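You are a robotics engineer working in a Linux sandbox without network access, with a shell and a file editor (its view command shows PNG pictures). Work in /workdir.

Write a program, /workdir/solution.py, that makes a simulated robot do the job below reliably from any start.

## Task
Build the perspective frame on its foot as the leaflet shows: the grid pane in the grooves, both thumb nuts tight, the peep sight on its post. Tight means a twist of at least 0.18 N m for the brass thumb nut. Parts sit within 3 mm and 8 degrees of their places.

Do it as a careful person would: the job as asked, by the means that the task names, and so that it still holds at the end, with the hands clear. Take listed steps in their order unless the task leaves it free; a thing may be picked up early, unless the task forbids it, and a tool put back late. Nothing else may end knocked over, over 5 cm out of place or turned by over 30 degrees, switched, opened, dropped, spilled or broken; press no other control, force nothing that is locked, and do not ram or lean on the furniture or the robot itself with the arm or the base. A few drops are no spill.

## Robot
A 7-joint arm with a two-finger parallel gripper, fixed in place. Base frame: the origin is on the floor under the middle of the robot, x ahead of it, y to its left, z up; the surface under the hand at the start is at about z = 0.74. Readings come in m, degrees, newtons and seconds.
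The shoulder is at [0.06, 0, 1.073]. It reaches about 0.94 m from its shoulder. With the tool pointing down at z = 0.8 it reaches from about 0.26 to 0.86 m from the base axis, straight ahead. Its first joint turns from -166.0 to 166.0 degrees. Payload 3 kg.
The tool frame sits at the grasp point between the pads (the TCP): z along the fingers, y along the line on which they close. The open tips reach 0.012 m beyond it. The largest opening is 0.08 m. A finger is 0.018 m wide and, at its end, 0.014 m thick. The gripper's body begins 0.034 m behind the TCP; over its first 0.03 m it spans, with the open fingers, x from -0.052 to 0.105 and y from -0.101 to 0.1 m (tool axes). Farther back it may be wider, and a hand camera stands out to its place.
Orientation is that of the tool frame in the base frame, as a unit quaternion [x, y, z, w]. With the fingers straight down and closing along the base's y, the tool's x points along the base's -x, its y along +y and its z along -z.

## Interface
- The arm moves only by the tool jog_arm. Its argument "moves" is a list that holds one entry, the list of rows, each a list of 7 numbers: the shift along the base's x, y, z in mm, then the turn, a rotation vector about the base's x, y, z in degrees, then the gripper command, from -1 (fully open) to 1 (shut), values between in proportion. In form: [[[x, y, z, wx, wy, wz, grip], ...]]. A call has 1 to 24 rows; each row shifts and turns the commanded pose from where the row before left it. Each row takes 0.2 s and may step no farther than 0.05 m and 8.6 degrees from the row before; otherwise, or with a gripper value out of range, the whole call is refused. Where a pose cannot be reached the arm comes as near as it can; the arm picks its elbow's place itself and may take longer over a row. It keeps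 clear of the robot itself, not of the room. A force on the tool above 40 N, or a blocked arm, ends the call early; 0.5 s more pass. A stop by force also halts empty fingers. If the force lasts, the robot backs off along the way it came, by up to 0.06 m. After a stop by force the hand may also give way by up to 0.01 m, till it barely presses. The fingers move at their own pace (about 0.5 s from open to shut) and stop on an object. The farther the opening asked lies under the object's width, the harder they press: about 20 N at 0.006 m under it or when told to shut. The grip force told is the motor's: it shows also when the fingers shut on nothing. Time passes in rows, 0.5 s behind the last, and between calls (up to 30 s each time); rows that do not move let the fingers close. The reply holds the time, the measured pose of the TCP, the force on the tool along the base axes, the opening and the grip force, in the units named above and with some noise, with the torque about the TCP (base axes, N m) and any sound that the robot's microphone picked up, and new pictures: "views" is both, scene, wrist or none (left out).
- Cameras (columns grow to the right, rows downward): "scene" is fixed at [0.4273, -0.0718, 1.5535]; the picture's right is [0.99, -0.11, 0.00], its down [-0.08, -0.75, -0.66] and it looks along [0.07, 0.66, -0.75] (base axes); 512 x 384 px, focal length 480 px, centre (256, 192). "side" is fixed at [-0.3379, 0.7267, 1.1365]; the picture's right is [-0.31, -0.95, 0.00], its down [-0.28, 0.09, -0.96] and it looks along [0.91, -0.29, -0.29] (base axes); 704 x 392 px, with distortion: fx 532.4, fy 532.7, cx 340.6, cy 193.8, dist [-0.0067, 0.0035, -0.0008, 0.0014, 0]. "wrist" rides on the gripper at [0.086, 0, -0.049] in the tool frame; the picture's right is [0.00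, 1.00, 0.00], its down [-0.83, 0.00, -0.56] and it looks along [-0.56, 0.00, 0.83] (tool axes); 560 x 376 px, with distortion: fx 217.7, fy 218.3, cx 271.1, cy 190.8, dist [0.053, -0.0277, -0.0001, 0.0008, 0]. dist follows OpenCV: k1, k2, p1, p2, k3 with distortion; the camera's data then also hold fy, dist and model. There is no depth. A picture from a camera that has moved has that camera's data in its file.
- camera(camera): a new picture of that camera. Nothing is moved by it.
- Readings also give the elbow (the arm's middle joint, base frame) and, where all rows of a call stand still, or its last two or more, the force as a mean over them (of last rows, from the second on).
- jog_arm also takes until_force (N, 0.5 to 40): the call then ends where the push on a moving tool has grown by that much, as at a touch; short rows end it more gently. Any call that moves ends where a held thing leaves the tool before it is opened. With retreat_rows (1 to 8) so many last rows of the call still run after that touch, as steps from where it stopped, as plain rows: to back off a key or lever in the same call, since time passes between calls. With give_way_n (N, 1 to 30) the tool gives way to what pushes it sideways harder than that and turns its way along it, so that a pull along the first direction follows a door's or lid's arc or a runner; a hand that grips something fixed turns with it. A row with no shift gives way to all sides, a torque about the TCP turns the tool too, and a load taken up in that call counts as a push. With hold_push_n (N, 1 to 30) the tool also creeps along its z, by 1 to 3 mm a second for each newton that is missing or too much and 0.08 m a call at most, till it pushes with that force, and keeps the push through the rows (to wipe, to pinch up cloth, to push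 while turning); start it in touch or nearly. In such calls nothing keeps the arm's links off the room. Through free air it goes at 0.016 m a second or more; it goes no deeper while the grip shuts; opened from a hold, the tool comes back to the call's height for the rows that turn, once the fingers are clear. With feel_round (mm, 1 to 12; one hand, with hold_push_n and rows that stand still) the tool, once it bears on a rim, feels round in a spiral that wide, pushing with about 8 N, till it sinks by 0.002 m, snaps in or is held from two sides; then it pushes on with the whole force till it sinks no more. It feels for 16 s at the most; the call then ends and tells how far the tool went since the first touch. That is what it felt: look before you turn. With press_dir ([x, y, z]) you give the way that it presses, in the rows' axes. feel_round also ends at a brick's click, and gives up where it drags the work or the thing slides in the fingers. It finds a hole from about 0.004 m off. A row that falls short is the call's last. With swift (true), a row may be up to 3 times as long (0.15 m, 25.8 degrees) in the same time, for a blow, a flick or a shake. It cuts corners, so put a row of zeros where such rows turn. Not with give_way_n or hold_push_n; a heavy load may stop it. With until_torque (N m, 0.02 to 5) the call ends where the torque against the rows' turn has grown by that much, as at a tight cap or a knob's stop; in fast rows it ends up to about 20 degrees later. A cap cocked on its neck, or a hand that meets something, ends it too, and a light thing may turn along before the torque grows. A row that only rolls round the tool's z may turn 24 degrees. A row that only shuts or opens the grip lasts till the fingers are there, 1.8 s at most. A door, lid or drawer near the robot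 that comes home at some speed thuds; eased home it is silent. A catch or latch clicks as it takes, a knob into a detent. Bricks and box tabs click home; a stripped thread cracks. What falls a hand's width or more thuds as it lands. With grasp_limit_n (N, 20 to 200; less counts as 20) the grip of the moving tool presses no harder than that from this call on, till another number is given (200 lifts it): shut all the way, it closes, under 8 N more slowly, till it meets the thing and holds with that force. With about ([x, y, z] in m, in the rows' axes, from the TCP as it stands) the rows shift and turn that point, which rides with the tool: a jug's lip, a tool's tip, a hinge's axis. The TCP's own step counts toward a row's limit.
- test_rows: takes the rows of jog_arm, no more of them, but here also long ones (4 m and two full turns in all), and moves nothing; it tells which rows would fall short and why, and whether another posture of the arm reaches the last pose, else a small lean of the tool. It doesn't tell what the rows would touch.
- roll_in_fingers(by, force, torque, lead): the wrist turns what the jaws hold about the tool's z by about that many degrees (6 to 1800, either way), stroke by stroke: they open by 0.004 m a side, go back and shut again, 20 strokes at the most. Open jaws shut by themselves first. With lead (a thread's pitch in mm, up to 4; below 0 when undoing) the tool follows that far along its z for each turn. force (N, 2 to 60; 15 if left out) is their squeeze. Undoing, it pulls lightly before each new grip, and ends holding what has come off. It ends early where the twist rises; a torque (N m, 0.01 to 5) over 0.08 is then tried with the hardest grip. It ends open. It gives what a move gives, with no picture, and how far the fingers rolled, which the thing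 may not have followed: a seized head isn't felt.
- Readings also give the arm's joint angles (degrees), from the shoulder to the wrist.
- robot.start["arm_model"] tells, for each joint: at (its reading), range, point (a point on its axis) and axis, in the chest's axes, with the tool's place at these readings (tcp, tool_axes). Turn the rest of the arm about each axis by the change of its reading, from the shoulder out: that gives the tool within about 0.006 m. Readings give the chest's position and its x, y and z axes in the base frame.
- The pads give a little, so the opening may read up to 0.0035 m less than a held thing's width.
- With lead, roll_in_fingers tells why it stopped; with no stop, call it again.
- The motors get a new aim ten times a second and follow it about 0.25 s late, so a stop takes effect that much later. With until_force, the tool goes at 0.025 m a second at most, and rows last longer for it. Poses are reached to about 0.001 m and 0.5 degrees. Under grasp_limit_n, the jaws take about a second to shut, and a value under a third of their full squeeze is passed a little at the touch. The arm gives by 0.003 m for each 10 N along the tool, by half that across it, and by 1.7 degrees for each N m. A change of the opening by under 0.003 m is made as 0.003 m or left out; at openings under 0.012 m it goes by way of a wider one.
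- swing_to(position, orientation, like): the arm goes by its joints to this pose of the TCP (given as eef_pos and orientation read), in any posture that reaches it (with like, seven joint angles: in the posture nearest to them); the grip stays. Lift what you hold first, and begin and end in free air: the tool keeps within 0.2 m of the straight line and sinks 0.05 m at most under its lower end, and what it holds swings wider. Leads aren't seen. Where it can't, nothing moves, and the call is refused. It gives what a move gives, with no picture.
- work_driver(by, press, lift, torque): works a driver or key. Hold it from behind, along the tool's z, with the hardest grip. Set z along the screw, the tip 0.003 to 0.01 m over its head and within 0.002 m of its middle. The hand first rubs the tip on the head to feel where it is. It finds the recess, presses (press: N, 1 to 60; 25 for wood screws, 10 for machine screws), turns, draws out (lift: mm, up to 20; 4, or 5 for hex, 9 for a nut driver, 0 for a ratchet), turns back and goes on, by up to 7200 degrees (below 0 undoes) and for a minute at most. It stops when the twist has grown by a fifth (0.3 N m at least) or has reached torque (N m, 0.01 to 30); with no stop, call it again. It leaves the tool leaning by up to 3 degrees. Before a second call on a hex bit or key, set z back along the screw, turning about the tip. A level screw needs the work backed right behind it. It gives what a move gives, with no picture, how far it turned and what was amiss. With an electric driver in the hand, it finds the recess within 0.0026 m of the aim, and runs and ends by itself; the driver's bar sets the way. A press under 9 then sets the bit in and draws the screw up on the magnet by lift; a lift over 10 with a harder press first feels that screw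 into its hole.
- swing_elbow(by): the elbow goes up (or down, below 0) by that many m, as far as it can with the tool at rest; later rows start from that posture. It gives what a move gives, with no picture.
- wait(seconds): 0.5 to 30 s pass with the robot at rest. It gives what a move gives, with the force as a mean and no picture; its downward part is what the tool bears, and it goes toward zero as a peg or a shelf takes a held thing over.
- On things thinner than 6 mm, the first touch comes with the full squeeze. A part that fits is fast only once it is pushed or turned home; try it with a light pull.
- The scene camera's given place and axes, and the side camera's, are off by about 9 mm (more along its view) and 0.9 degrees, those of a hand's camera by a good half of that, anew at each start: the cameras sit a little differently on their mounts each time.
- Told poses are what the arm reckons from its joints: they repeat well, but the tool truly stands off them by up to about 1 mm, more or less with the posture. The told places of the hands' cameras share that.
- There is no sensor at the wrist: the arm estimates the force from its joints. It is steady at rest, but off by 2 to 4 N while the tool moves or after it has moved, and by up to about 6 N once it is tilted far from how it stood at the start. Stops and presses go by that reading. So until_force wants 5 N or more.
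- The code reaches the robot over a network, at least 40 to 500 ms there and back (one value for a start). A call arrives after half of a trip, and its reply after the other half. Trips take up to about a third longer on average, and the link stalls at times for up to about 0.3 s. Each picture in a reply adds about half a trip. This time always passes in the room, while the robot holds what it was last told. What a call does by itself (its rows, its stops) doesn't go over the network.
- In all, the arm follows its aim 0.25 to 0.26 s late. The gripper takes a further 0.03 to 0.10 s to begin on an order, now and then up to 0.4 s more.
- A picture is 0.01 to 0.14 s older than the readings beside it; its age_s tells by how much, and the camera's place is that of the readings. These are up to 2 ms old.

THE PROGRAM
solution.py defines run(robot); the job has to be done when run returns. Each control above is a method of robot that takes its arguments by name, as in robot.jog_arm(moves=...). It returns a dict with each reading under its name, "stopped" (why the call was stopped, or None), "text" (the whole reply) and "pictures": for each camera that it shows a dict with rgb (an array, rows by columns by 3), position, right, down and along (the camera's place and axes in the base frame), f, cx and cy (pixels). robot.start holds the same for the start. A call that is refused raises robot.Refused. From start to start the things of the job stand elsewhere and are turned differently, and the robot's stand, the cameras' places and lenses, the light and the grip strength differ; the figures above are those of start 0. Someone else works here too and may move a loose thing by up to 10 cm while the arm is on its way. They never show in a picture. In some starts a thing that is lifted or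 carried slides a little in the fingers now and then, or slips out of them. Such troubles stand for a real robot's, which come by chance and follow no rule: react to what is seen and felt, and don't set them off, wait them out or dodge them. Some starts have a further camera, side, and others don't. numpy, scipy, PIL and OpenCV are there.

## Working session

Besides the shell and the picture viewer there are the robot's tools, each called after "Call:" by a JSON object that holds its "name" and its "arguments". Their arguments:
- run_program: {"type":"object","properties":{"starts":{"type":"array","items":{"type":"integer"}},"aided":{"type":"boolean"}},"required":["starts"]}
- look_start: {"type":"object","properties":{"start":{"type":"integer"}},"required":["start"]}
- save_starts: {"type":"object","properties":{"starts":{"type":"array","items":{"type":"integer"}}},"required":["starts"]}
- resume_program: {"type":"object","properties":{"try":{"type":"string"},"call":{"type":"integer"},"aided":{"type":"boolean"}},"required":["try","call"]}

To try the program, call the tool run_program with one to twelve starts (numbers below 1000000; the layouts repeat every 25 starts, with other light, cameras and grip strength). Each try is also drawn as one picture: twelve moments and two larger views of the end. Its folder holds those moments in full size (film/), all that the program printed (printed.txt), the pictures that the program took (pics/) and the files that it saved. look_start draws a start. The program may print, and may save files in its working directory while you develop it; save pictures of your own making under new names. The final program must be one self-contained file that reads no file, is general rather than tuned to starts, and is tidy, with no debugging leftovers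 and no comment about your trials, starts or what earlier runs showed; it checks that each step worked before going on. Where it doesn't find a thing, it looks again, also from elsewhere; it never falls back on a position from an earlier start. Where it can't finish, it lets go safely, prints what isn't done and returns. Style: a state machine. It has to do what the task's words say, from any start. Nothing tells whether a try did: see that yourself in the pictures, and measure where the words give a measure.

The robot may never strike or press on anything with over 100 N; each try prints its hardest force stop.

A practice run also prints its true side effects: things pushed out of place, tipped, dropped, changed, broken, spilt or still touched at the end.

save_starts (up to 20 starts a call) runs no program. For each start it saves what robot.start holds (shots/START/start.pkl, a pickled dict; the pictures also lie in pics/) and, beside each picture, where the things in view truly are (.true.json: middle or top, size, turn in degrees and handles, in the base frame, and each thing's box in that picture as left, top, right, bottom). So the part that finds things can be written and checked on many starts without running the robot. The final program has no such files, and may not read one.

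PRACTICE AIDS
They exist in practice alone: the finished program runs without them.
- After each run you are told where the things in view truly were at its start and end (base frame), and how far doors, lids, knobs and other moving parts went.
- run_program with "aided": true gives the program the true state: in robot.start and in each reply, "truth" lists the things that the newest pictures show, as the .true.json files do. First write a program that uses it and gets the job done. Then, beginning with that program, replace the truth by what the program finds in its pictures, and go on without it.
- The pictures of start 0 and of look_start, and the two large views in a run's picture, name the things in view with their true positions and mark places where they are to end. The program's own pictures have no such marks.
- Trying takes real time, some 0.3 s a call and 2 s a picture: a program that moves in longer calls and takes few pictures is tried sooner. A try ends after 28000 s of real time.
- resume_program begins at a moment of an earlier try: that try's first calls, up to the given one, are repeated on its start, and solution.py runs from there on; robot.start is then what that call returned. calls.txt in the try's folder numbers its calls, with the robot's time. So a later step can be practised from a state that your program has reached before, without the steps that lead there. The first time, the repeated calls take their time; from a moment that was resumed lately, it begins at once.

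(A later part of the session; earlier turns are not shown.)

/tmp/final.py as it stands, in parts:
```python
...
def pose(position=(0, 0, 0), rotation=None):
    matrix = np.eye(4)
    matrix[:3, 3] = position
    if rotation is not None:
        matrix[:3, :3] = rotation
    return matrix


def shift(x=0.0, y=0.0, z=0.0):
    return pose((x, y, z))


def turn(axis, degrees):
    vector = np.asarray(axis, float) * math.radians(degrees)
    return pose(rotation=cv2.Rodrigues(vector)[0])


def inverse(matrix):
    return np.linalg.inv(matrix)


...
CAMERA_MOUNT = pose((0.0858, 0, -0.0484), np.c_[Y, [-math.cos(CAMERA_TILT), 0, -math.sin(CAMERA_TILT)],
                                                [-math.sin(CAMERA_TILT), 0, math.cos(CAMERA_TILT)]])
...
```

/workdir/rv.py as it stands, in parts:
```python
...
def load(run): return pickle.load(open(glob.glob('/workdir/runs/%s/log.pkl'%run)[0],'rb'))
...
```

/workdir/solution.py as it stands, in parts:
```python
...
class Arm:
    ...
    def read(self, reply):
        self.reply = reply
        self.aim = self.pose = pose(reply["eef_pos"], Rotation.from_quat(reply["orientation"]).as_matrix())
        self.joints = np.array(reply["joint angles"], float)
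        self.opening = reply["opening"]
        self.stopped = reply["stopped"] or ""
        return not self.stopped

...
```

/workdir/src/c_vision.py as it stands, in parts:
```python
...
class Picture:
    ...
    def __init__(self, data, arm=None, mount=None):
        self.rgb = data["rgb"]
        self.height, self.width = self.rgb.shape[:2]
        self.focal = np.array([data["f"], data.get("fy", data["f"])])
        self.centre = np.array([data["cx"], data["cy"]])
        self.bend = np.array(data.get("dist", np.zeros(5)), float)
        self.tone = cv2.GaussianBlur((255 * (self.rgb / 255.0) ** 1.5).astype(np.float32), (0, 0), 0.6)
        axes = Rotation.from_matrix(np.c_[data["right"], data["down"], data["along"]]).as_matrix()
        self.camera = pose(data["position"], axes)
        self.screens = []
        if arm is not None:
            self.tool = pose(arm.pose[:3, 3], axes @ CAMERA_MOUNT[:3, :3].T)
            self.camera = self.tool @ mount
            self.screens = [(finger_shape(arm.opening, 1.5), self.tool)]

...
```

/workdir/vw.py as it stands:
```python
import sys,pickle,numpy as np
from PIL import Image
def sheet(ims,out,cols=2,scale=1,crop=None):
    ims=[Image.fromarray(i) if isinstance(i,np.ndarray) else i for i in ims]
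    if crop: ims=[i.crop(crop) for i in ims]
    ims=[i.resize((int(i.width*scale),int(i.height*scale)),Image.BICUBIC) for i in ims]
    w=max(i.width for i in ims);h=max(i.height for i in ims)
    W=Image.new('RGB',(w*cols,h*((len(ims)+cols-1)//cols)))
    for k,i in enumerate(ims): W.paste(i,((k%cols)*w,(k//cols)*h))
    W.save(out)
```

Call:
{"name": "run_program", "arguments": {"starts": [512,513,514,515,516,517,518,519,520,521,522,523], "aided": false}}

```text
start 512: the program ran to its end; ended at 1256 s after 416 calls; force stops 0; side effects: none; picture: runs/039_start512/film.png
truly, at the start (base frame, m): lipped sill middle [0.449, 0.605, 0.761], turned 45.0 degrees; head rail middle [0.315, 0.557, 0.758], turned 43.0 degrees; grooved stile middle [0.32, 0.663, 0.807], turned -45.0 degrees; grooved stile middle [0.391, 0.734, 0.807], turned -45.0 degrees; grid pane middle [0.803, 0.378, 0.81], turned -45.0 degrees; sight post middle [0.711, 0.343, 0.791], turned -45.0 degrees; peep sight middle [0.563, 0.23, 0.746], turned -46.0 degrees; brass thumb nut middle [0.555, 0.322, 0.759], turned 59.0 degrees; brass thumb nut middle [0.628, 0.193, 0.75], turned 169.0 degrees
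truly, at the end (base frame, m): lipped sill middle [0.612, 0.526, 0.785], turned 135.0 degrees; head rail middle [0.611, 0.527, 0.904], turned -45.0 degrees; grooved stile middle [0.549, 0.589, 0.843], turned -45.0 degrees; grooved stile middle [0.673, 0.465, 0.843], turned 136.0 degrees; grid pane middle [0.612, 0.527, 0.842], turned -45.0 degrees; sight post middle [0.521, 0.436, 0.797], turned -45.0 degrees; peep sight middle [0.521, 0.436, 0.844], turned 135.0 degrees; brass thumb nut middle [0.675, 0.463, 0.917], turned 54.0 degrees; brass thumb nut middle [0.548, 0.59, 0.917], turned 117.0 degrees; frame foot middle [0.569, 0.484, 0.835], turned -45.0 degrees; frame parts board middle [0.569, 0.484, 0.757], turned -45.0 degrees; perspective frame leaflet middle [0.768, 0.676, 0.873], turned -45.0 degrees
The frame is built.

start 513: the program ran to its end; ended at 870 s after 245 calls; force stops 0; side effects: none; picture: runs/039_start513/film.png
truly, at the start (base frame, m): lipped sill middle [0.414, 0.64, 0.761], turned 45.0 degrees; head rail middle [0.345, 0.658, 0.758], turned -132.0 degrees; grooved stile middle [0.285, 0.698, 0.807], turned -45.0 degrees; grooved stile middle [0.355, 0.769, 0.807], turned -45.0 degrees; grid pane middle [0.767, 0.414, 0.81], turned -45.0 degrees; sight post middle [0.675, 0.378, 0.791], turned -45.0 degrees; peep sight middle [0.606, 0.255, 0.774], turned -92.0 degrees; brass thumb nut middle [0.539, 0.276, 0.749], turned -179.0 degrees; brass thumb nut middle [0.773, 0.258, 0.748], turned -48.0 degrees
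truly, at the end (base frame, m): lipped sill middle [0.576, 0.562, 0.785], turned -45.0 degrees; head rail middle [0.576, 0.562, 0.904], turned 135.0 degrees; grooved stile middle [0.515, 0.624, 0.843], turned -44.0 degrees; grooved stile middle [0.638, 0.5, 0.843], turned 134.0 degrees; grid pane middle [0.577, 0.562, 0.842], turned -45.0 degrees; sight post middle [0.486, 0.472, 0.797], turned -45.0 degrees; peep sight middle [0.486, 0.472, 0.844], turned -45.0 degrees; brass thumb nut middle [0.639, 0.498, 0.917], turned -113.0 degrees; brass thumb nut middle [0.512, 0.626, 0.917], turned 141.0 degrees; frame foot middle [0.533, 0.519, 0.835], turned -45.0 degrees; frame parts board middle [0.534, 0.52, 0.757], turned -45.0 degrees; perspective frame leaflet middle [0.738, 0.704, 0.873], turned -45.0 degrees
The frame is built.

start 514: the program ran to its end; ended at 814 s after 318 calls; force stops 0; side effects: none; picture: runs/039_start514/film.png
truly, at the start (base frame, m): lipped sill middle [0.414, 0.711, 0.761], turned 45.0 degrees; head rail middle [0.254, 0.657, 0.758], turned 57.0 degrees; grooved stile middle [0.285, 0.769, 0.807], turned -45.0 degrees; grooved stile middle [0.355, 0.84, 0.807], turned -45.0 degrees; grid pane middle [0.767, 0.484, 0.81], turned -45.0 degrees; sight post middle [0.675, 0.449, 0.791], turned -45.0 degrees; peep sight middle [0.747, 0.383, 0.774], turned 56.0 degrees; brass thumb nut middle [0.692, 0.276, 0.759], turned -157.0 degrees; brass thumb nut middle [0.612, 0.346, 0.759], turned 80.0 degrees
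truly, at the end (base frame, m): lipped sill middle [0.576, 0.633, 0.785], turned 135.0 degrees; head rail middle [0.254, 0.657, 0.758], turned 57.0 degrees; grooved stile middle [0.515, 0.694, 0.843], turned -45.0 degrees; grooved stile middle [0.638, 0.57, 0.843], turned 135.0 degrees; grid pane middle [0.407, 0.456, 0.75], turned 135.0 degrees; sight post middle [0.675, 0.449, 0.791], turned -45.0 degrees; peep sight middle [0.747, 0.383, 0.774], turned 56.0 degrees; brass thumb nut middle [0.692, 0.276, 0.759], turned -157.0 degrees; brass thumb nut middle [0.612, 0.346, 0.759], turned 80.0 degrees; frame foot middle [0.534, 0.59, 0.835], turned -45.0 degrees; frame parts board middle [0.534, 0.59, 0.757], turned -45.0 degrees
Stopped because there is no way to grasp the grid pane. Not done: the grid pane, the head rail, the right thumb nut, the left thumb nut, the post, the peep sight.

start 515: the program ran to its end; ended at 826 s after 219 calls; force stops 0; side effects: none; picture: runs/039_start515/film.png
truly, at the start (base frame, m): lipped sill middle [0.409, 0.588, 0.761], turned -158.0 degrees; head rail middle [0.413, 0.785, 0.758], turned -42.0 degrees; grooved stile middle [0.32, 0.663, 0.807], turned -45.0 degrees; grooved stile middle [0.391, 0.734, 0.807], turned -45.0 degrees; grid pane middle [0.803, 0.378, 0.81], turned -45.0 degrees; sight post middle [0.711, 0.343, 0.791], turned -45.0 degrees; peep sight middle [0.552, 0.316, 0.774], turned -36.0 degrees; brass thumb nut middle [0.717, 0.267, 0.759], turned 96.0 degrees; brass thumb nut middle [0.762, 0.352, 0.759], turned 91.0 degrees
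truly, at the end (base frame, m): lipped sill middle [0.611, 0.527, 0.785], turned 135.0 degrees; head rail middle [0.611, 0.527, 0.904], turned -45.0 degrees; grooved stile middle [0.549, 0.588, 0.843], turned -45.0 degrees; grooved stile middle [0.673, 0.464, 0.843], turned 136.0 degrees; grid pane middle [0.611, 0.526, 0.842], turned -45.0 degrees; sight post middle [0.521, 0.436, 0.797], turned -45.0 degrees; peep sight middle [0.521, 0.436, 0.844], turned -45.0 degrees; brass thumb nut middle [0.547, 0.59, 0.917], turned 92.0 degrees; brass thumb nut middle [0.675, 0.463, 0.917], turned 86.0 degrees; frame foot middle [0.569, 0.484, 0.835], turned -45.0 degrees; frame parts board middle [0.569, 0.484, 0.757], turned -45.0 degrees; perspective frame leaflet middle [0.757, 0.681, 0.873], turned -45.0 degrees
The frame is built.

start 516: the program ran to its end; ended at 898 s after 257 calls; force stops 0; side effects: none; picture: runs/039_start516/film.png
truly, at the start (base frame, m): lipped sill middle [0.402, 0.699, 0.761], turned 32.0 degrees; head rail middle [0.332, 0.721, 0.758], turned 45.0 degrees; grooved stile middle [0.249, 0.734, 0.807], turned -45.0 degrees; grooved stile middle [0.32, 0.804, 0.807], turned -45.0 degrees; grid pane middle [0.732, 0.449, 0.81], turned -45.0 degrees; sight post middle [0.64, 0.414, 0.791], turned -45.0 degrees; peep sight middle [0.439, 0.414, 0.774], turned -162.0 degrees; brass thumb nut middle [0.771, 0.333, 0.752], turned 93.0 degrees; brass thumb nut middle [0.619, 0.291, 0.759], turned -118.0 degrees
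truly, at the end (base frame, m): lipped sill middle [0.54, 0.598, 0.785], turned -45.0 degrees; head rail middle [0.54, 0.598, 0.904], turned -45.0 degrees; grooved stile middle [0.478, 0.66, 0.843], turned -45.0 degrees; grooved stile middle [0.602, 0.536, 0.843], turned 135.0 degrees; grid pane middle [0.539, 0.598, 0.842], turned 135.0 degrees; sight post middle [0.449, 0.507, 0.797], turned -45.0 degrees; peep sight middle [0.45, 0.508, 0.844], turned 135.0 degrees; brass thumb nut middle [0.477, 0.661, 0.917], turned 79.0 degrees; brass thumb nut middle [0.604, 0.534, 0.917], turned -135.0 degrees; frame foot middle [0.498, 0.555, 0.835], turned -45.0 degrees; frame parts board middle [0.499, 0.555, 0.757], turned -45.0 degrees; perspective frame leaflet middle [0.673, 0.76, 0.873], turned -45.0 degrees
The frame is built.

start 517: the program ran to its end; ended at 1044 s after 294 calls; force stops 0; side effects: none; picture: runs/039_start517/film.png
truly, at the start (base frame, m): lipped sill middle [0.52, 0.534, 0.761], turned 45.0 degrees; head rail middle [0.474, 0.58, 0.758], turned 45.0 degrees; grooved stile middle [0.391, 0.592, 0.807], turned -45.0 degrees; grooved stile middle [0.461, 0.663, 0.807], turned -45.0 degrees; grid pane middle [0.873, 0.308, 0.81], turned -45.0 degrees; sight post middle [0.781, 0.272, 0.791], turned -45.0 degrees; peep sight middle [0.819, 0.188, 0.774], turned 30.0 degrees; brass thumb nut middle [0.781, 0.218, 0.759], turned 81.0 degrees; brass thumb nut middle [0.704, 0.239, 0.759], turned -5.0 degrees; frame foot middle [0.64, 0.414, 0.835], turned -45.0 degrees; frame parts board middle [0.64, 0.414, 0.757], turned -45.0 degrees
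truly, at the end (base frame, m): lipped sill middle [0.681, 0.456, 0.785], turned 135.0 degrees; head rail middle [0.681, 0.456, 0.904], turned -45.0 degrees; grooved stile middle [0.619, 0.518, 0.843], turned -45.0 degrees; grooved stile middle [0.743, 0.394, 0.843], turned 135.0 degrees; grid pane middle [0.682, 0.456, 0.842], turned -45.0 degrees; sight post middle [0.591, 0.366, 0.797], turned -45.0 degrees; peep sight middle [0.591, 0.366, 0.844], turned 135.0 degrees; brass thumb nut middle [0.618, 0.52, 0.917], turned 60.0 degrees; brass thumb nut middle [0.745, 0.392, 0.917], turned -21.0 degrees; frame foot middle [0.639, 0.414, 0.835], turned -45.0 degrees; frame parts board middle [0.64, 0.414, 0.757], turned -45.0 degrees; perspective frame leaflet middle [0.827, 0.601, 0.873], turned -45.0 degrees
The frame is built.

start 518: the program ran to its end; ended at 894 s after 247 calls; force stops 0; side effects: none; picture: runs/039_start518/film.png
truly, at the start (base frame, m): lipped sill middle [0.343, 0.711, 0.761], turned 45.0 degrees; head rail middle [0.297, 0.757, 0.758], turned 45.0 degrees; grooved stile middle [0.214, 0.769, 0.807], turned -45.0 degrees; grooved stile middle [0.285, 0.84, 0.807], turned -45.0 degrees; grid pane middle [0.696, 0.484, 0.81], turned -45.0 degrees; sight post middle [0.605, 0.449, 0.791], turned -45.0 degrees; peep sight middle [0.67, 0.445, 0.774], turned -75.0 degrees; brass thumb nut middle [0.531, 0.305, 0.759], turned 176.0 degrees; brass thumb nut middle [0.682, 0.342, 0.759], turned 176.0 degrees; frame foot middle [0.463, 0.59, 0.835], turned -45.0 degrees; frame parts board middle [0.463, 0.59, 0.757], turned -45.0 degrees
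truly, at the end (base frame, m): lipped sill middle [0.506, 0.632, 0.785], turned -45.0 degrees; head rail middle [0.505, 0.633, 0.904], turned -45.0 degrees; grooved stile middle [0.443, 0.695, 0.843], turned -45.0 degrees; grooved stile middle [0.567, 0.571, 0.843], turned 136.0 degrees; grid pane middle [0.505, 0.633, 0.842], turned 135.0 degrees; sight post middle [0.415, 0.542, 0.797], turned -45.0 degrees; peep sight middle [0.415, 0.542, 0.844], turned -45.0 degrees; brass thumb nut middle [0.442, 0.696, 0.917], turned 173.0 degrees; brass thumb nut middle [0.569, 0.569, 0.917], turned 166.0 degrees; frame foot middle [0.463, 0.59, 0.835], turned -45.0 degrees; frame parts board middle [0.463, 0.59, 0.757], turned -45.0 degrees; perspective frame leaflet middle [0.65, 0.778, 0.873], turned -45.0 degrees
The frame is built.

start 519: the program ran to its end; ended at 1275 s after 385 calls; force stops 0; side effects: none; picture: runs/039_start519/film.png
truly, at the start (base frame, m): lipped sill middle [0.414, 0.64, 0.761], turned 45.0 degrees; head rail middle [0.368, 0.686, 0.758], turned 45.0 degrees; grooved stile middle [0.285, 0.698, 0.807], turned -45.0 degrees; grooved stile middle [0.355, 0.769, 0.807], turned -45.0 degrees; grid pane middle [0.767, 0.414, 0.81], turned -45.0 degrees; sight post middle [0.675, 0.378, 0.791], turned -45.0 degrees; peep sight middle [0.506, 0.33, 0.774], turned -125.0 degrees; brass thumb nut middle [0.774, 0.349, 0.759], turned 40.0 degrees; brass thumb nut middle [0.721, 0.241, 0.759], turned 138.0 degrees
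truly, at the end (base frame, m): lipped sill middle [0.576, 0.561, 0.785], turned -45.0 degrees; head rail middle [0.577, 0.562, 0.904], turned -45.0 degrees; grooved stile middle [0.515, 0.623, 0.843], turned -44.0 degrees; grooved stile middle [0.638, 0.499, 0.843], turned 135.0 degrees; grid pane middle [0.577, 0.561, 0.842], turned -45.0 degrees; sight post middle [0.486, 0.472, 0.797], turned -45.0 degrees; peep sight middle [0.485, 0.472, 0.844], turned 135.0 degrees; brass thumb nut middle [0.64, 0.497, 0.917], turned 30.0 degrees; brass thumb nut middle [0.513, 0.625, 0.917], turned 161.0 degrees; frame foot middle [0.534, 0.519, 0.835], turned -45.0 degrees; frame parts board middle [0.534, 0.52, 0.757], turned -45.0 degrees; perspective frame leaflet middle [0.721, 0.707, 0.873], turned -45.0 degrees
The frame is built.

start 520: the program ran to its end; ended at 844 s after 243 calls; force stops 0; side effects: none; picture: runs/039_start520/film.png
truly, at the start (base frame, m): lipped sill middle [0.414, 0.64, 0.761], turned 45.0 degrees; head rail middle [0.361, 0.706, 0.758], turned -132.0 degrees; grooved stile middle [0.285, 0.698, 0.807], turned -45.0 degrees; grooved stile middle [0.355, 0.769, 0.807], turned -45.0 degrees; grid pane middle [0.767, 0.414, 0.81], turned -45.0 degrees; sight post middle [0.675, 0.378, 0.791], turned -45.0 degrees; peep sight middle [0.523, 0.327, 0.774], turned 105.0 degrees; brass thumb nut middle [0.67, 0.305, 0.759], turned -172.0 degrees; brass thumb nut middle [0.698, 0.192, 0.753], turned -135.0 degrees; frame foot middle [0.534, 0.52, 0.835], turned -45.0 degrees; frame parts board middle [0.534, 0.52, 0.757], turned -45.0 degrees
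truly, at the end (base frame, m): lipped sill middle [0.576, 0.562, 0.785], turned -45.0 degrees; head rail middle [0.576, 0.562, 0.904], turned 135.0 degrees; grooved stile middle [0.514, 0.623, 0.843], turned -45.0 degrees; grooved stile middle [0.638, 0.5, 0.843], turned 135.0 degrees; grid pane middle [0.576, 0.562, 0.842], turned -45.0 degrees; sight post middle [0.485, 0.471, 0.797], turned -45.0 degrees; peep sight middle [0.485, 0.471, 0.844], turned 135.0 degrees; brass thumb nut middle [0.639, 0.498, 0.917], turned 179.0 degrees; brass thumb nut middle [0.512, 0.626, 0.917], turned -157.0 degrees; frame foot middle [0.533, 0.519, 0.835], turned -45.0 degrees; frame parts board middle [0.534, 0.52, 0.757], turned -45.0 degrees; perspective frame leaflet middle [0.721, 0.707, 0.873], turned -45.0 degrees
The frame is built.

start 521: the program ran to its end; ended at 1032 s after 279 calls; force stops 0; side effects: none; picture: runs/039_start521/film.png
truly, at the start (base frame, m): lipped sill middle [0.378, 0.675, 0.761], turned 45.0 degrees; head rail middle [0.259, 0.669, 0.758], turned -144.0 degrees; grooved stile middle [0.249, 0.734, 0.807], turned -45.0 degrees; grooved stile middle [0.32, 0.804, 0.807], turned -45.0 degrees; grid pane middle [0.732, 0.449, 0.81], turned -45.0 degrees; sight post middle [0.64, 0.414, 0.791], turned -45.0 degrees; peep sight middle [0.419, 0.366, 0.754], turned 57.0 degrees; brass thumb nut middle [0.758, 0.288, 0.747], turned -63.0 degrees; brass thumb nut middle [0.7, 0.263, 0.752], turned -108.0 degrees
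truly, at the end (base frame, m): lipped sill middle [0.541, 0.597, 0.785], turned -45.0 degrees; head rail middle [0.541, 0.598, 0.904], turned 135.0 degrees; grooved stile middle [0.478, 0.66, 0.843], turned -45.0 degrees; grooved stile middle [0.602, 0.536, 0.843], turned 135.0 degrees; grid pane middle [0.541, 0.598, 0.842], turned -45.0 degrees; sight post middle [0.45, 0.507, 0.797], turned -45.0 degrees; peep sight middle [0.45, 0.507, 0.844], turned 135.0 degrees; brass thumb nut middle [0.476, 0.661, 0.917], turned 102.0 degrees; brass thumb nut middle [0.604, 0.534, 0.917], turned -89.0 degrees; frame foot middle [0.498, 0.555, 0.835], turned -45.0 degrees; frame parts board middle [0.499, 0.555, 0.757], turned -45.0 degrees; perspective frame leaflet middle [0.686, 0.742, 0.873], turned -45.0 degrees
The frame is built.

start 522: the program ran to its end; ended at 977 s after 292 calls; force stops 0; side effects: none; picture: runs/039_start522/film.png
truly, at the start (base frame, m): lipped sill middle [0.378, 0.675, 0.761], turned 45.0 degrees; head rail middle [0.332, 0.721, 0.758], turned 45.0 degrees; grooved stile middle [0.249, 0.734, 0.807], turned -45.0 degrees; grooved stile middle [0.32, 0.804, 0.807], turned -45.0 degrees; grid pane middle [0.732, 0.449, 0.81], turned -45.0 degrees; sight post middle [0.64, 0.414, 0.791], turned -45.0 degrees; peep sight middle [0.438, 0.32, 0.746], turned -51.0 degrees; brass thumb nut middle [0.577, 0.244, 0.75], turned -104.0 degrees; brass thumb nut middle [0.674, 0.312, 0.759], turned -153.0 degrees
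truly, at the end (base frame, m): lipped sill middle [0.541, 0.597, 0.785], turned -45.0 degrees; head rail middle [0.541, 0.596, 0.904], turned -45.0 degrees; grooved stile middle [0.479, 0.659, 0.843], turned -45.0 degrees; grooved stile middle [0.603, 0.535, 0.843], turned 135.0 degrees; grid pane middle [0.541, 0.597, 0.842], turned 135.0 degrees; sight post middle [0.45, 0.506, 0.797], turned -45.0 degrees; peep sight middle [0.45, 0.506, 0.844], turned 134.0 degrees; brass thumb nut middle [0.477, 0.66, 0.917], turned -6.0 degrees; brass thumb nut middle [0.604, 0.533, 0.917], turned -174.0 degrees; frame foot middle [0.498, 0.554, 0.835], turned -45.0 degrees; frame parts board middle [0.499, 0.555, 0.757], turned -45.0 degrees; perspective frame leaflet middle [0.68, 0.759, 0.873], turned -45.0 degrees
The frame is built.

start 523: the program ran to its end; ended at 1143 s after 294 calls; force stops 0; side effects: none; picture: runs/039_start523/film.png
truly, at the start (base frame, m): lipped sill middle [0.449, 0.605, 0.761], turned 45.0 degrees; head rail middle [0.403, 0.651, 0.758], turned 45.0 degrees; grooved stile middle [0.32, 0.663, 0.807], turned -45.0 degrees; grooved stile middle [0.391, 0.734, 0.807], turned -45.0 degrees; grid pane middle [0.803, 0.378, 0.81], turned -45.0 degrees; sight post middle [0.711, 0.343, 0.791], turned -45.0 degrees; peep sight middle [0.607, 0.301, 0.774], turned -15.0 degrees; brass thumb nut middle [0.831, 0.411, 0.759], turned 80.0 degrees; brass thumb nut middle [0.803, 0.284, 0.759], turned 176.0 degrees
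truly, at the end (base frame, m): lipped sill middle [0.612, 0.526, 0.785], turned -45.0 degrees; head rail middle [0.612, 0.526, 0.904], turned -45.0 degrees; grooved stile middle [0.55, 0.588, 0.843], turned -45.0 degrees; grooved stile middle [0.674, 0.464, 0.843], turned 136.0 degrees; grid pane middle [0.612, 0.526, 0.842], turned -45.0 degrees; sight post middle [0.521, 0.436, 0.797], turned -45.0 degrees; peep sight middle [0.521, 0.436, 0.844], turned -45.0 degrees; brass thumb nut middle [0.676, 0.462, 0.917], turned 132.0 degrees; brass thumb nut middle [0.549, 0.59, 0.917], turned 180.0 degrees; frame foot middle [0.57, 0.484, 0.835], turned -45.0 degrees; frame parts board middle [0.569, 0.484, 0.757], turned -45.0 degrees; perspective frame leaflet middle [0.756, 0.672, 0.873], turned -45.0 degrees
The frame is built.
```

View /workdir/runs/039_start514/film.png

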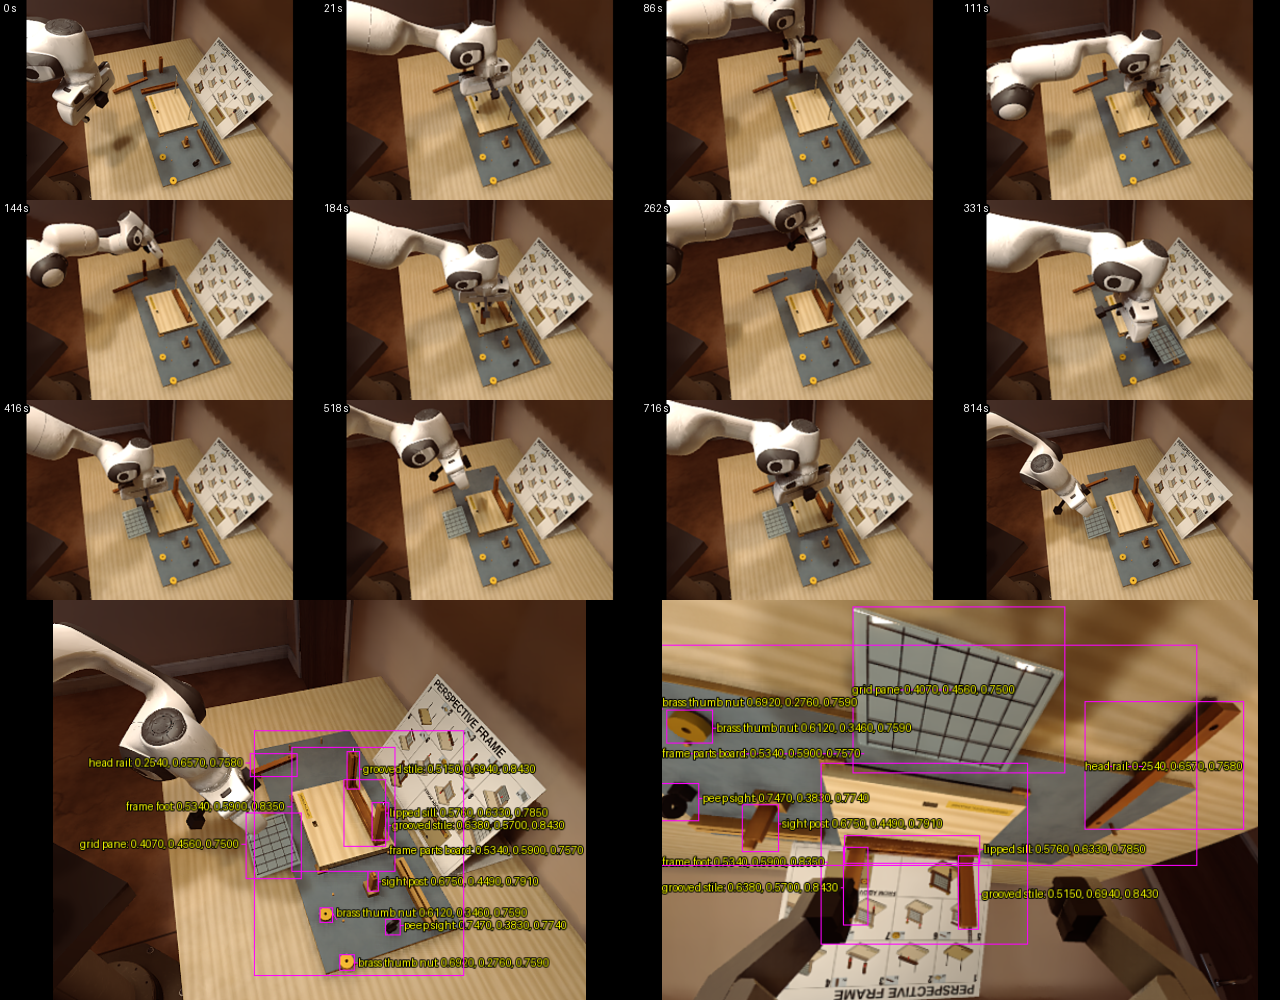

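```bash
cd /workdir; cp -r src src_bak_0045; ls runs/039_start514 runs/039_start514/pics | head -60; sed -n 75,215p runs/039_start514/calls.txt | cut -c1-200
```

```text
runs/039_start514:
calls.txt
film
film.png
pics
printed.txt
solution.py

runs/039_start514/pics:
000_scene.json
000_scene.png
000_side.json
000_side.png
000_wrist.json
000_wrist.png
001_scene.json
001_scene.png
004_wrist.json
004_wrist.png
006_wrist.json
006_wrist.png
009_wrist.json
009_wrist.png
011_wrist.json
011_wrist.png
014_wrist.json
014_wrist.png
016_wrist.json
016_wrist.png
019_wrist.json
019_wrist.png
021_wrist.json
021_wrist.png
024_wrist.json
024_wrist.png
030_wrist.json
030_wrist.png
036_wrist.json
036_wrist.png
042_wrist.json
042_wrist.png
056_wrist.json
056_wrist.png
062_wrist.json
062_wrist.png
068_wrist.json
068_wrist.png
086_wrist.json
086_wrist.png
088_wrist.json
088_wrist.png
091_wrist.json
091_wrist.png
094_wrist.json
094_wrist.png
100_wrist.json
100_wrist.png
104_wrist.json
104_wrist.png
112_wrist.json
75 214.6 s jog_arm
76 215.6 s jog_arm
77 219.9 s swing_to
78 223.5 s jog_arm
79 224.5 s jog_arm
80 225.9 s jog_arm
81 228.7 s jog_arm
82 234.3 s jog_arm
83 235.6 s jog_arm
84 237.2 s jog_arm
85 238.2 s jog_arm
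86 239.2 s jog_arm
87 241.5 s jog_arm
88 247.5 s swing_to
89 248.7 s jog_arm
90 249.9 s jog_arm
91 250.8 s jog_arm
92 252.2 s jog_arm
93 254.0 s jog_arm
94 255.2 s jog_arm
95 258.0 s jog_arm
96 258.9 s jog_arm
97 260.2 s jog_arm
98 262.4 s swing_to
99 265.4 s jog_arm
100 266.4 s jog_arm
101 267.8 s jog_arm
102 270.5 s jog_arm
103 276.1 s jog_arm
104 277.5 s jog_arm
105 279.1 s jog_arm
106 280.1 s jog_arm
107 281.1 s jog_arm
108 283.4 s jog_arm
109 284.4 s jog_arm
110 287.9 s swing_to
111 289.3 s jog_arm
112 290.2 s jog_arm
113 291.7 s jog_arm
114 293.5 s jog_arm
115 294.7 s jog_arm
116 297.2 s jog_arm
117 298.6 s jog_arm
118 300.6 s jog_arm
119 306.0 s swing_to
120 307.4 s jog_arm
121 308.4 s jog_arm
122 311.2 s swing_to
123 312.2 s jog_arm
124 315.8 s swing_to
125 316.8 s jog_arm
126 319.3 s swing_to
127 320.2 s jog_arm
128 322.4 s swing_to
129 323.4 s jog_arm
130 325.9 s swing_to
131 327.6 s jog_arm
132 330.6 s swing_to
133 331.6 s jog_arm
134 333.9 s swing_to
135 334.9 s jog_arm
136 337.6 s swing_to
137 338.6 s jog_arm
138 354.2 s swing_to
139 355.2 s jog_arm
140 359.3 s swing_to
141 360.2 s jog_arm
142 364.1 s swing_to
143 365.2 s jog_arm
144 366.2 s jog_arm
145 370.0 s jog_arm
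146 372.1 s swing_to
147 373.2 s jog_arm
148 374.2 s jog_arm
149 375.4 s jog_arm
150 377.1 s jog_arm
151 382.9 s jog_arm
152 388.4 s jog_arm
153 389.3 s jog_arm
154 391.9 s jog_arm
155 393.9 s jog_arm
156 398.3 s swing_to
157 404.0 s jog_arm
158 405.5 s jog_arm
159 407.4 s jog_arm
160 408.5 s jog_arm
161 409.9 s jog_arm
162 411.1 s jog_arm
163 412.1 s jog_arm
164 413.2 s jog_arm
165 413.8 s jog_arm
166 415.8 s jog_arm
167 421.0 s swing_to
168 422.4 s jog_arm
169 423.3 s jog_arm
170 426.1 s swing_to
171 427.1 s jog_arm
172 430.5 s swing_to
173 431.4 s jog_arm
174 433.9 s swing_to
175 434.9 s jog_arm
176 437.1 s swing_to
177 438.2 s jog_arm
178 439.9 s swing_to
179 440.9 s jog_arm
180 443.9 s swing_to
181 444.9 s jog_arm
182 447.3 s swing_to
183 448.2 s jog_arm
184 450.9 s swing_to
185 451.9 s jog_arm
186 466.3 s swing_to
187 467.3 s jog_arm
188 473.9 s swing_to
189 474.9 s jog_arm
190 480.9 s swing_to
191 481.8 s jog_arm
192 485.9 s jog_arm
193 491.4 s swing_to
194 492.3 s jog_arm
195 495.1 s swing_to
196 496.1 s jog_arm
197 499.4 s swing_to
198 500.4 s jog_arm
199 502.9 s swing_to
200 503.9 s jog_arm
201 506.1 s swing_to
202 507.1 s jog_arm
203 509.6 s swing_to
204 511.3 s jog_arm
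205 514.4 s swing_to
206 515.3 s jog_arm
207 517.7 s swing_to
208 518.7 s jog_arm
209 521.4 s swing_to
210 522.4 s jog_arm
211 536.0 s swing_to
212 536.9 s jog_arm
213 543.1 s swing_to
214 544.1 s jog_arm
215 549.4 s swing_to
```

```bash
cd /workdir; ls runs/039_start514/pics | grep png | tr '\n' ' '; python - <<'EOF'
from off import *
import json
d='runs/039_start514/pics/'
B=shift(0.534,0.59,0.74)@turn(Z,-45)
ims=[]
for f in sorted(glob.glob(d+'*_wrist.png')):
    n=int(os.path.basename(f)[:3])
    if 108<=n<=120 or 139<=n<=168:
        j=json.load(open(f[:-3]+'json')); 
        cam=pose(j['position'],np.c_[j['right'],j['down'],j['along']]); tool=inverse(B)@cam@inverse(CAMERA_MOUNT)
        print(n,(tool[:3,3]*1000).round(1),'z',tool[:3,2].round(2),'y',tool[:3,1].round(2))
        im=np.array(Image.open(f).convert('RGB'))[::-1,::-1].copy(); cv2.putText(im,str(n),(5,25),0,0.8,(255,255,0),2); ims.append(im)
sheet(ims,'v/a.png',cols=3)
EOF
```

```text
000_scene.png 000_side.png 000_wrist.png 001_scene.png 004_wrist.png 006_wrist.png 009_wrist.png 011_wrist.png 014_wrist.png 016_wrist.png 019_wrist.png 021_wrist.png 024_wrist.png 030_wrist.png 036_wrist.png 042_wrist.png 056_wrist.png 062_wrist.png 068_wrist.png 086_wrist.png 088_wrist.png 091_wrist.png 094_wrist.png 100_wrist.png 104_wrist.png 112_wrist.png 118_wrist.png 123_wrist.png 128_wrist.png 136_wrist.png 141_wrist.png 151_wrist.png 154_wrist.png 156_wrist.png 158_wrist.png 160_wrist.png 162_wrist.png 165_wrist.png 167_wrist.png 169_wrist.png 172_wrist.png 174_wrist.png 177_wrist.png 182_wrist.png 198_wrist.png 205_wrist.png 207_wrist.png 209_wrist.png 211_wrist.png 213_wrist.png 216_wrist.png 218_wrist.png 220_wrist.png 222_wrist.png 225_wrist.png 227_wrist.png 229_wrist.png 233_wrist.png 235_wrist.png 237_wrist.png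 239_wrist.png 241_wrist.png 243_wrist.png 245_wrist.png 248_wrist.png 250_wrist.png 252_wrist.png 254_wrist.png 257_wrist.png 260_wrist.png 262_wrist.png 264_wrist.png 266_wrist.png 268_wrist.png 270_wrist.png 273_wrist.png 275_wrist.png 277_wrist.png 279_wrist.png 282_wrist.png 284_wrist.png 287_wrist.png 289_wrist.png 291_wrist.png 293_wrist.png 295_wrist.png 297_wrist.png 300_wrist.png 302_wrist.png 304_wrist.png 306_wrist.png 308_wrist.png 311_wrist.png 314_wrist.png 316_wrist.png 318_wrist.png 320_wrist.png 322_wrist.png 324_wrist.png 326_wrist.png 328_wrist.png 331_wrist.png 333_wrist.png 335_wrist.png 337_wrist.png 340_wrist.png 343_wrist.png 345_wrist.png 347_wrist.png 349_wrist.png 351_wrist.png 353_wrist.png 355_wrist.png 357_wrist.png 360_wrist.png 362_wrist.png 364_wrist.png 112 [ 89.7  57.7 190.3] z [-0.    0.25 -0.97] y [ 1. -0. -0.]
118 [-301.7  -50.8  157.3] z [-0.    0.26 -0.97] y [-1. -0.  0.]
141 [183.3  76.9 158.4] z [ 0.13  0.29 -0.95] y [ 0.04 -0.96 -0.28]
151 [-109.8  -69.8  300.3] z [ 0. -0. -1.] y [-0.17  0.98 -0.  ]
154 [-249.2 -109.6  300.1] z [-0.   -0.2  -0.98] y [-1.  0.  0.]
156 [-128.4  -39.6  299.5] z [ 0. -0. -1.] y [-0.09 -1.    0.  ]
158 [  1.2 -69.4 289.8] z [ 0.18  0.25 -0.95] y [ 0.82 -0.58  0.  ]
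160 [ 70.9 -40.1 289.7] z [ 0.21 -0.   -0.98] y [ 0. -1.  0.]
162 [ 281.7 -100.1  289.6] z [ 0. -0. -1.] y [-0.26 -0.97  0.  ]
165 [ 231.6 -120.2  289.4] z [ 0.01 -0.26 -0.97] y [-1.   -0.   -0.01]
167 [   1.1 -130.9  289.6] z [ 0.    0.31 -0.95] y [-1.  0. -0.]
```

View /workdir/v/a.png

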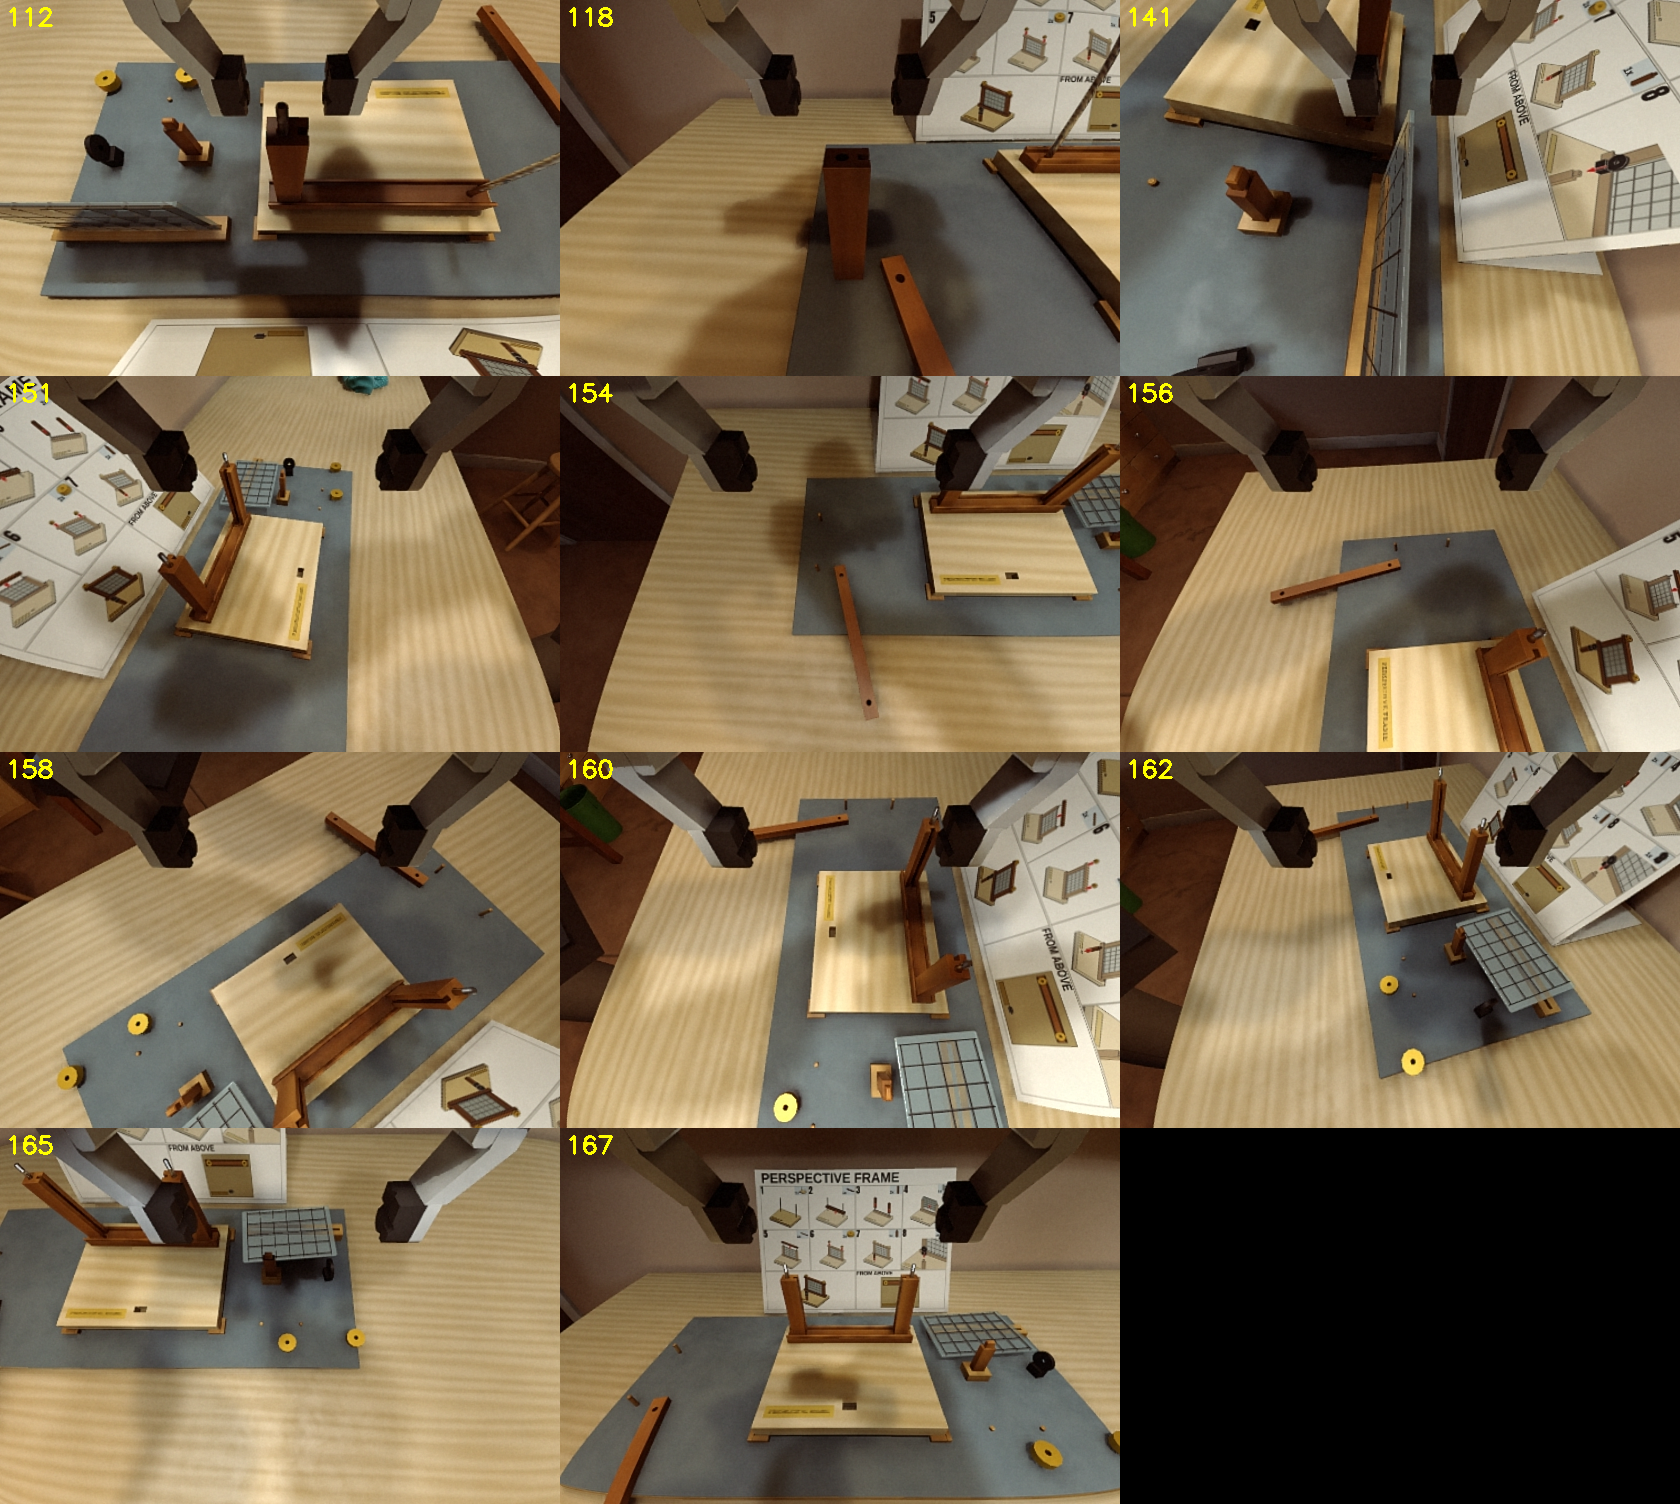

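```bash
cd /workdir && cmp solution.py final_0010.py && echo same && wc solution.py && python3 -c "import ast;ast.parse(open('solution.py').read());print('ok')" && grep -nE "open\(|pickle|truth|imwrite|\.save\(|DEBUG|debug" solution.py | head; ls runs/039_start514; ls runs/039_start514/pics | grep -v json | tr '\n' ' '; cat runs/039_start514/printed.txt
```

```text
same
  2216  14089 117257 solution.py
ok
calls.txt
film
film.png
pics
printed.txt
solution.py
000_scene.png 000_side.png 000_wrist.png 001_scene.png 004_wrist.png 006_wrist.png 009_wrist.png 011_wrist.png 014_wrist.png 016_wrist.png 019_wrist.png 021_wrist.png 024_wrist.png 030_wrist.png 036_wrist.png 042_wrist.png 056_wrist.png 062_wrist.png 068_wrist.png 086_wrist.png 088_wrist.png 091_wrist.png 094_wrist.png 100_wrist.png 104_wrist.png 112_wrist.png 118_wrist.png 123_wrist.png 128_wrist.png 136_wrist.png 141_wrist.png 151_wrist.png 154_wrist.png 156_wrist.png 158_wrist.png 160_wrist.png 162_wrist.png 165_wrist.png 167_wrist.png 169_wrist.png 172_wrist.png 174_wrist.png 177_wrist.png 182_wrist.png 198_wrist.png 205_wrist.png 207_wrist.png 209_wrist.png 211_wrist.png 213_wrist.png 216_wrist.png 218_wrist.png 220_wrist.png 222_wrist.png 225_wrist.png 227_wrist.png 229_wrist.png 233_wrist.png 235_wrist.png 237_wrist.png 239_wrist.png 241_wrist.png 243_wrist.png 245_wrist.png 248_wrist.png 250_wrist.png 252_wrist.png 254_wrist.png 257_wrist.png 260_wrist.png 262_wrist.png 264_wrist.png 266_wrist.png 268_wrist.png 270_wrist.png 273_wrist.png 275_wrist.png 277_wrist.png 279_wrist.png 282_wrist.png 284_wrist.png 287_wrist.png 289_wrist.png 291_wrist.png 293_wrist.png 295_wrist.png 297_wrist.png 300_wrist.png 302_wrist.png 304_wrist.png 306_wrist.png 308_wrist.png 311_wrist.png 314_wrist.png 316_wrist.png 318_wrist.png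 320_wrist.png 322_wrist.png 324_wrist.png 326_wrist.png 328_wrist.png 331_wrist.png 333_wrist.png 335_wrist.png 337_wrist.png 340_wrist.png 343_wrist.png 345_wrist.png 347_wrist.png 349_wrist.png 351_wrist.png 353_wrist.png 355_wrist.png 357_wrist.png 360_wrist.png 362_wrist.png 364_wrist.png Stopped because there is no way to grasp the grid pane. Not done: the grid pane, the head rail, the right thumb nut, the left thumb nut, the post, the peep sight.
```

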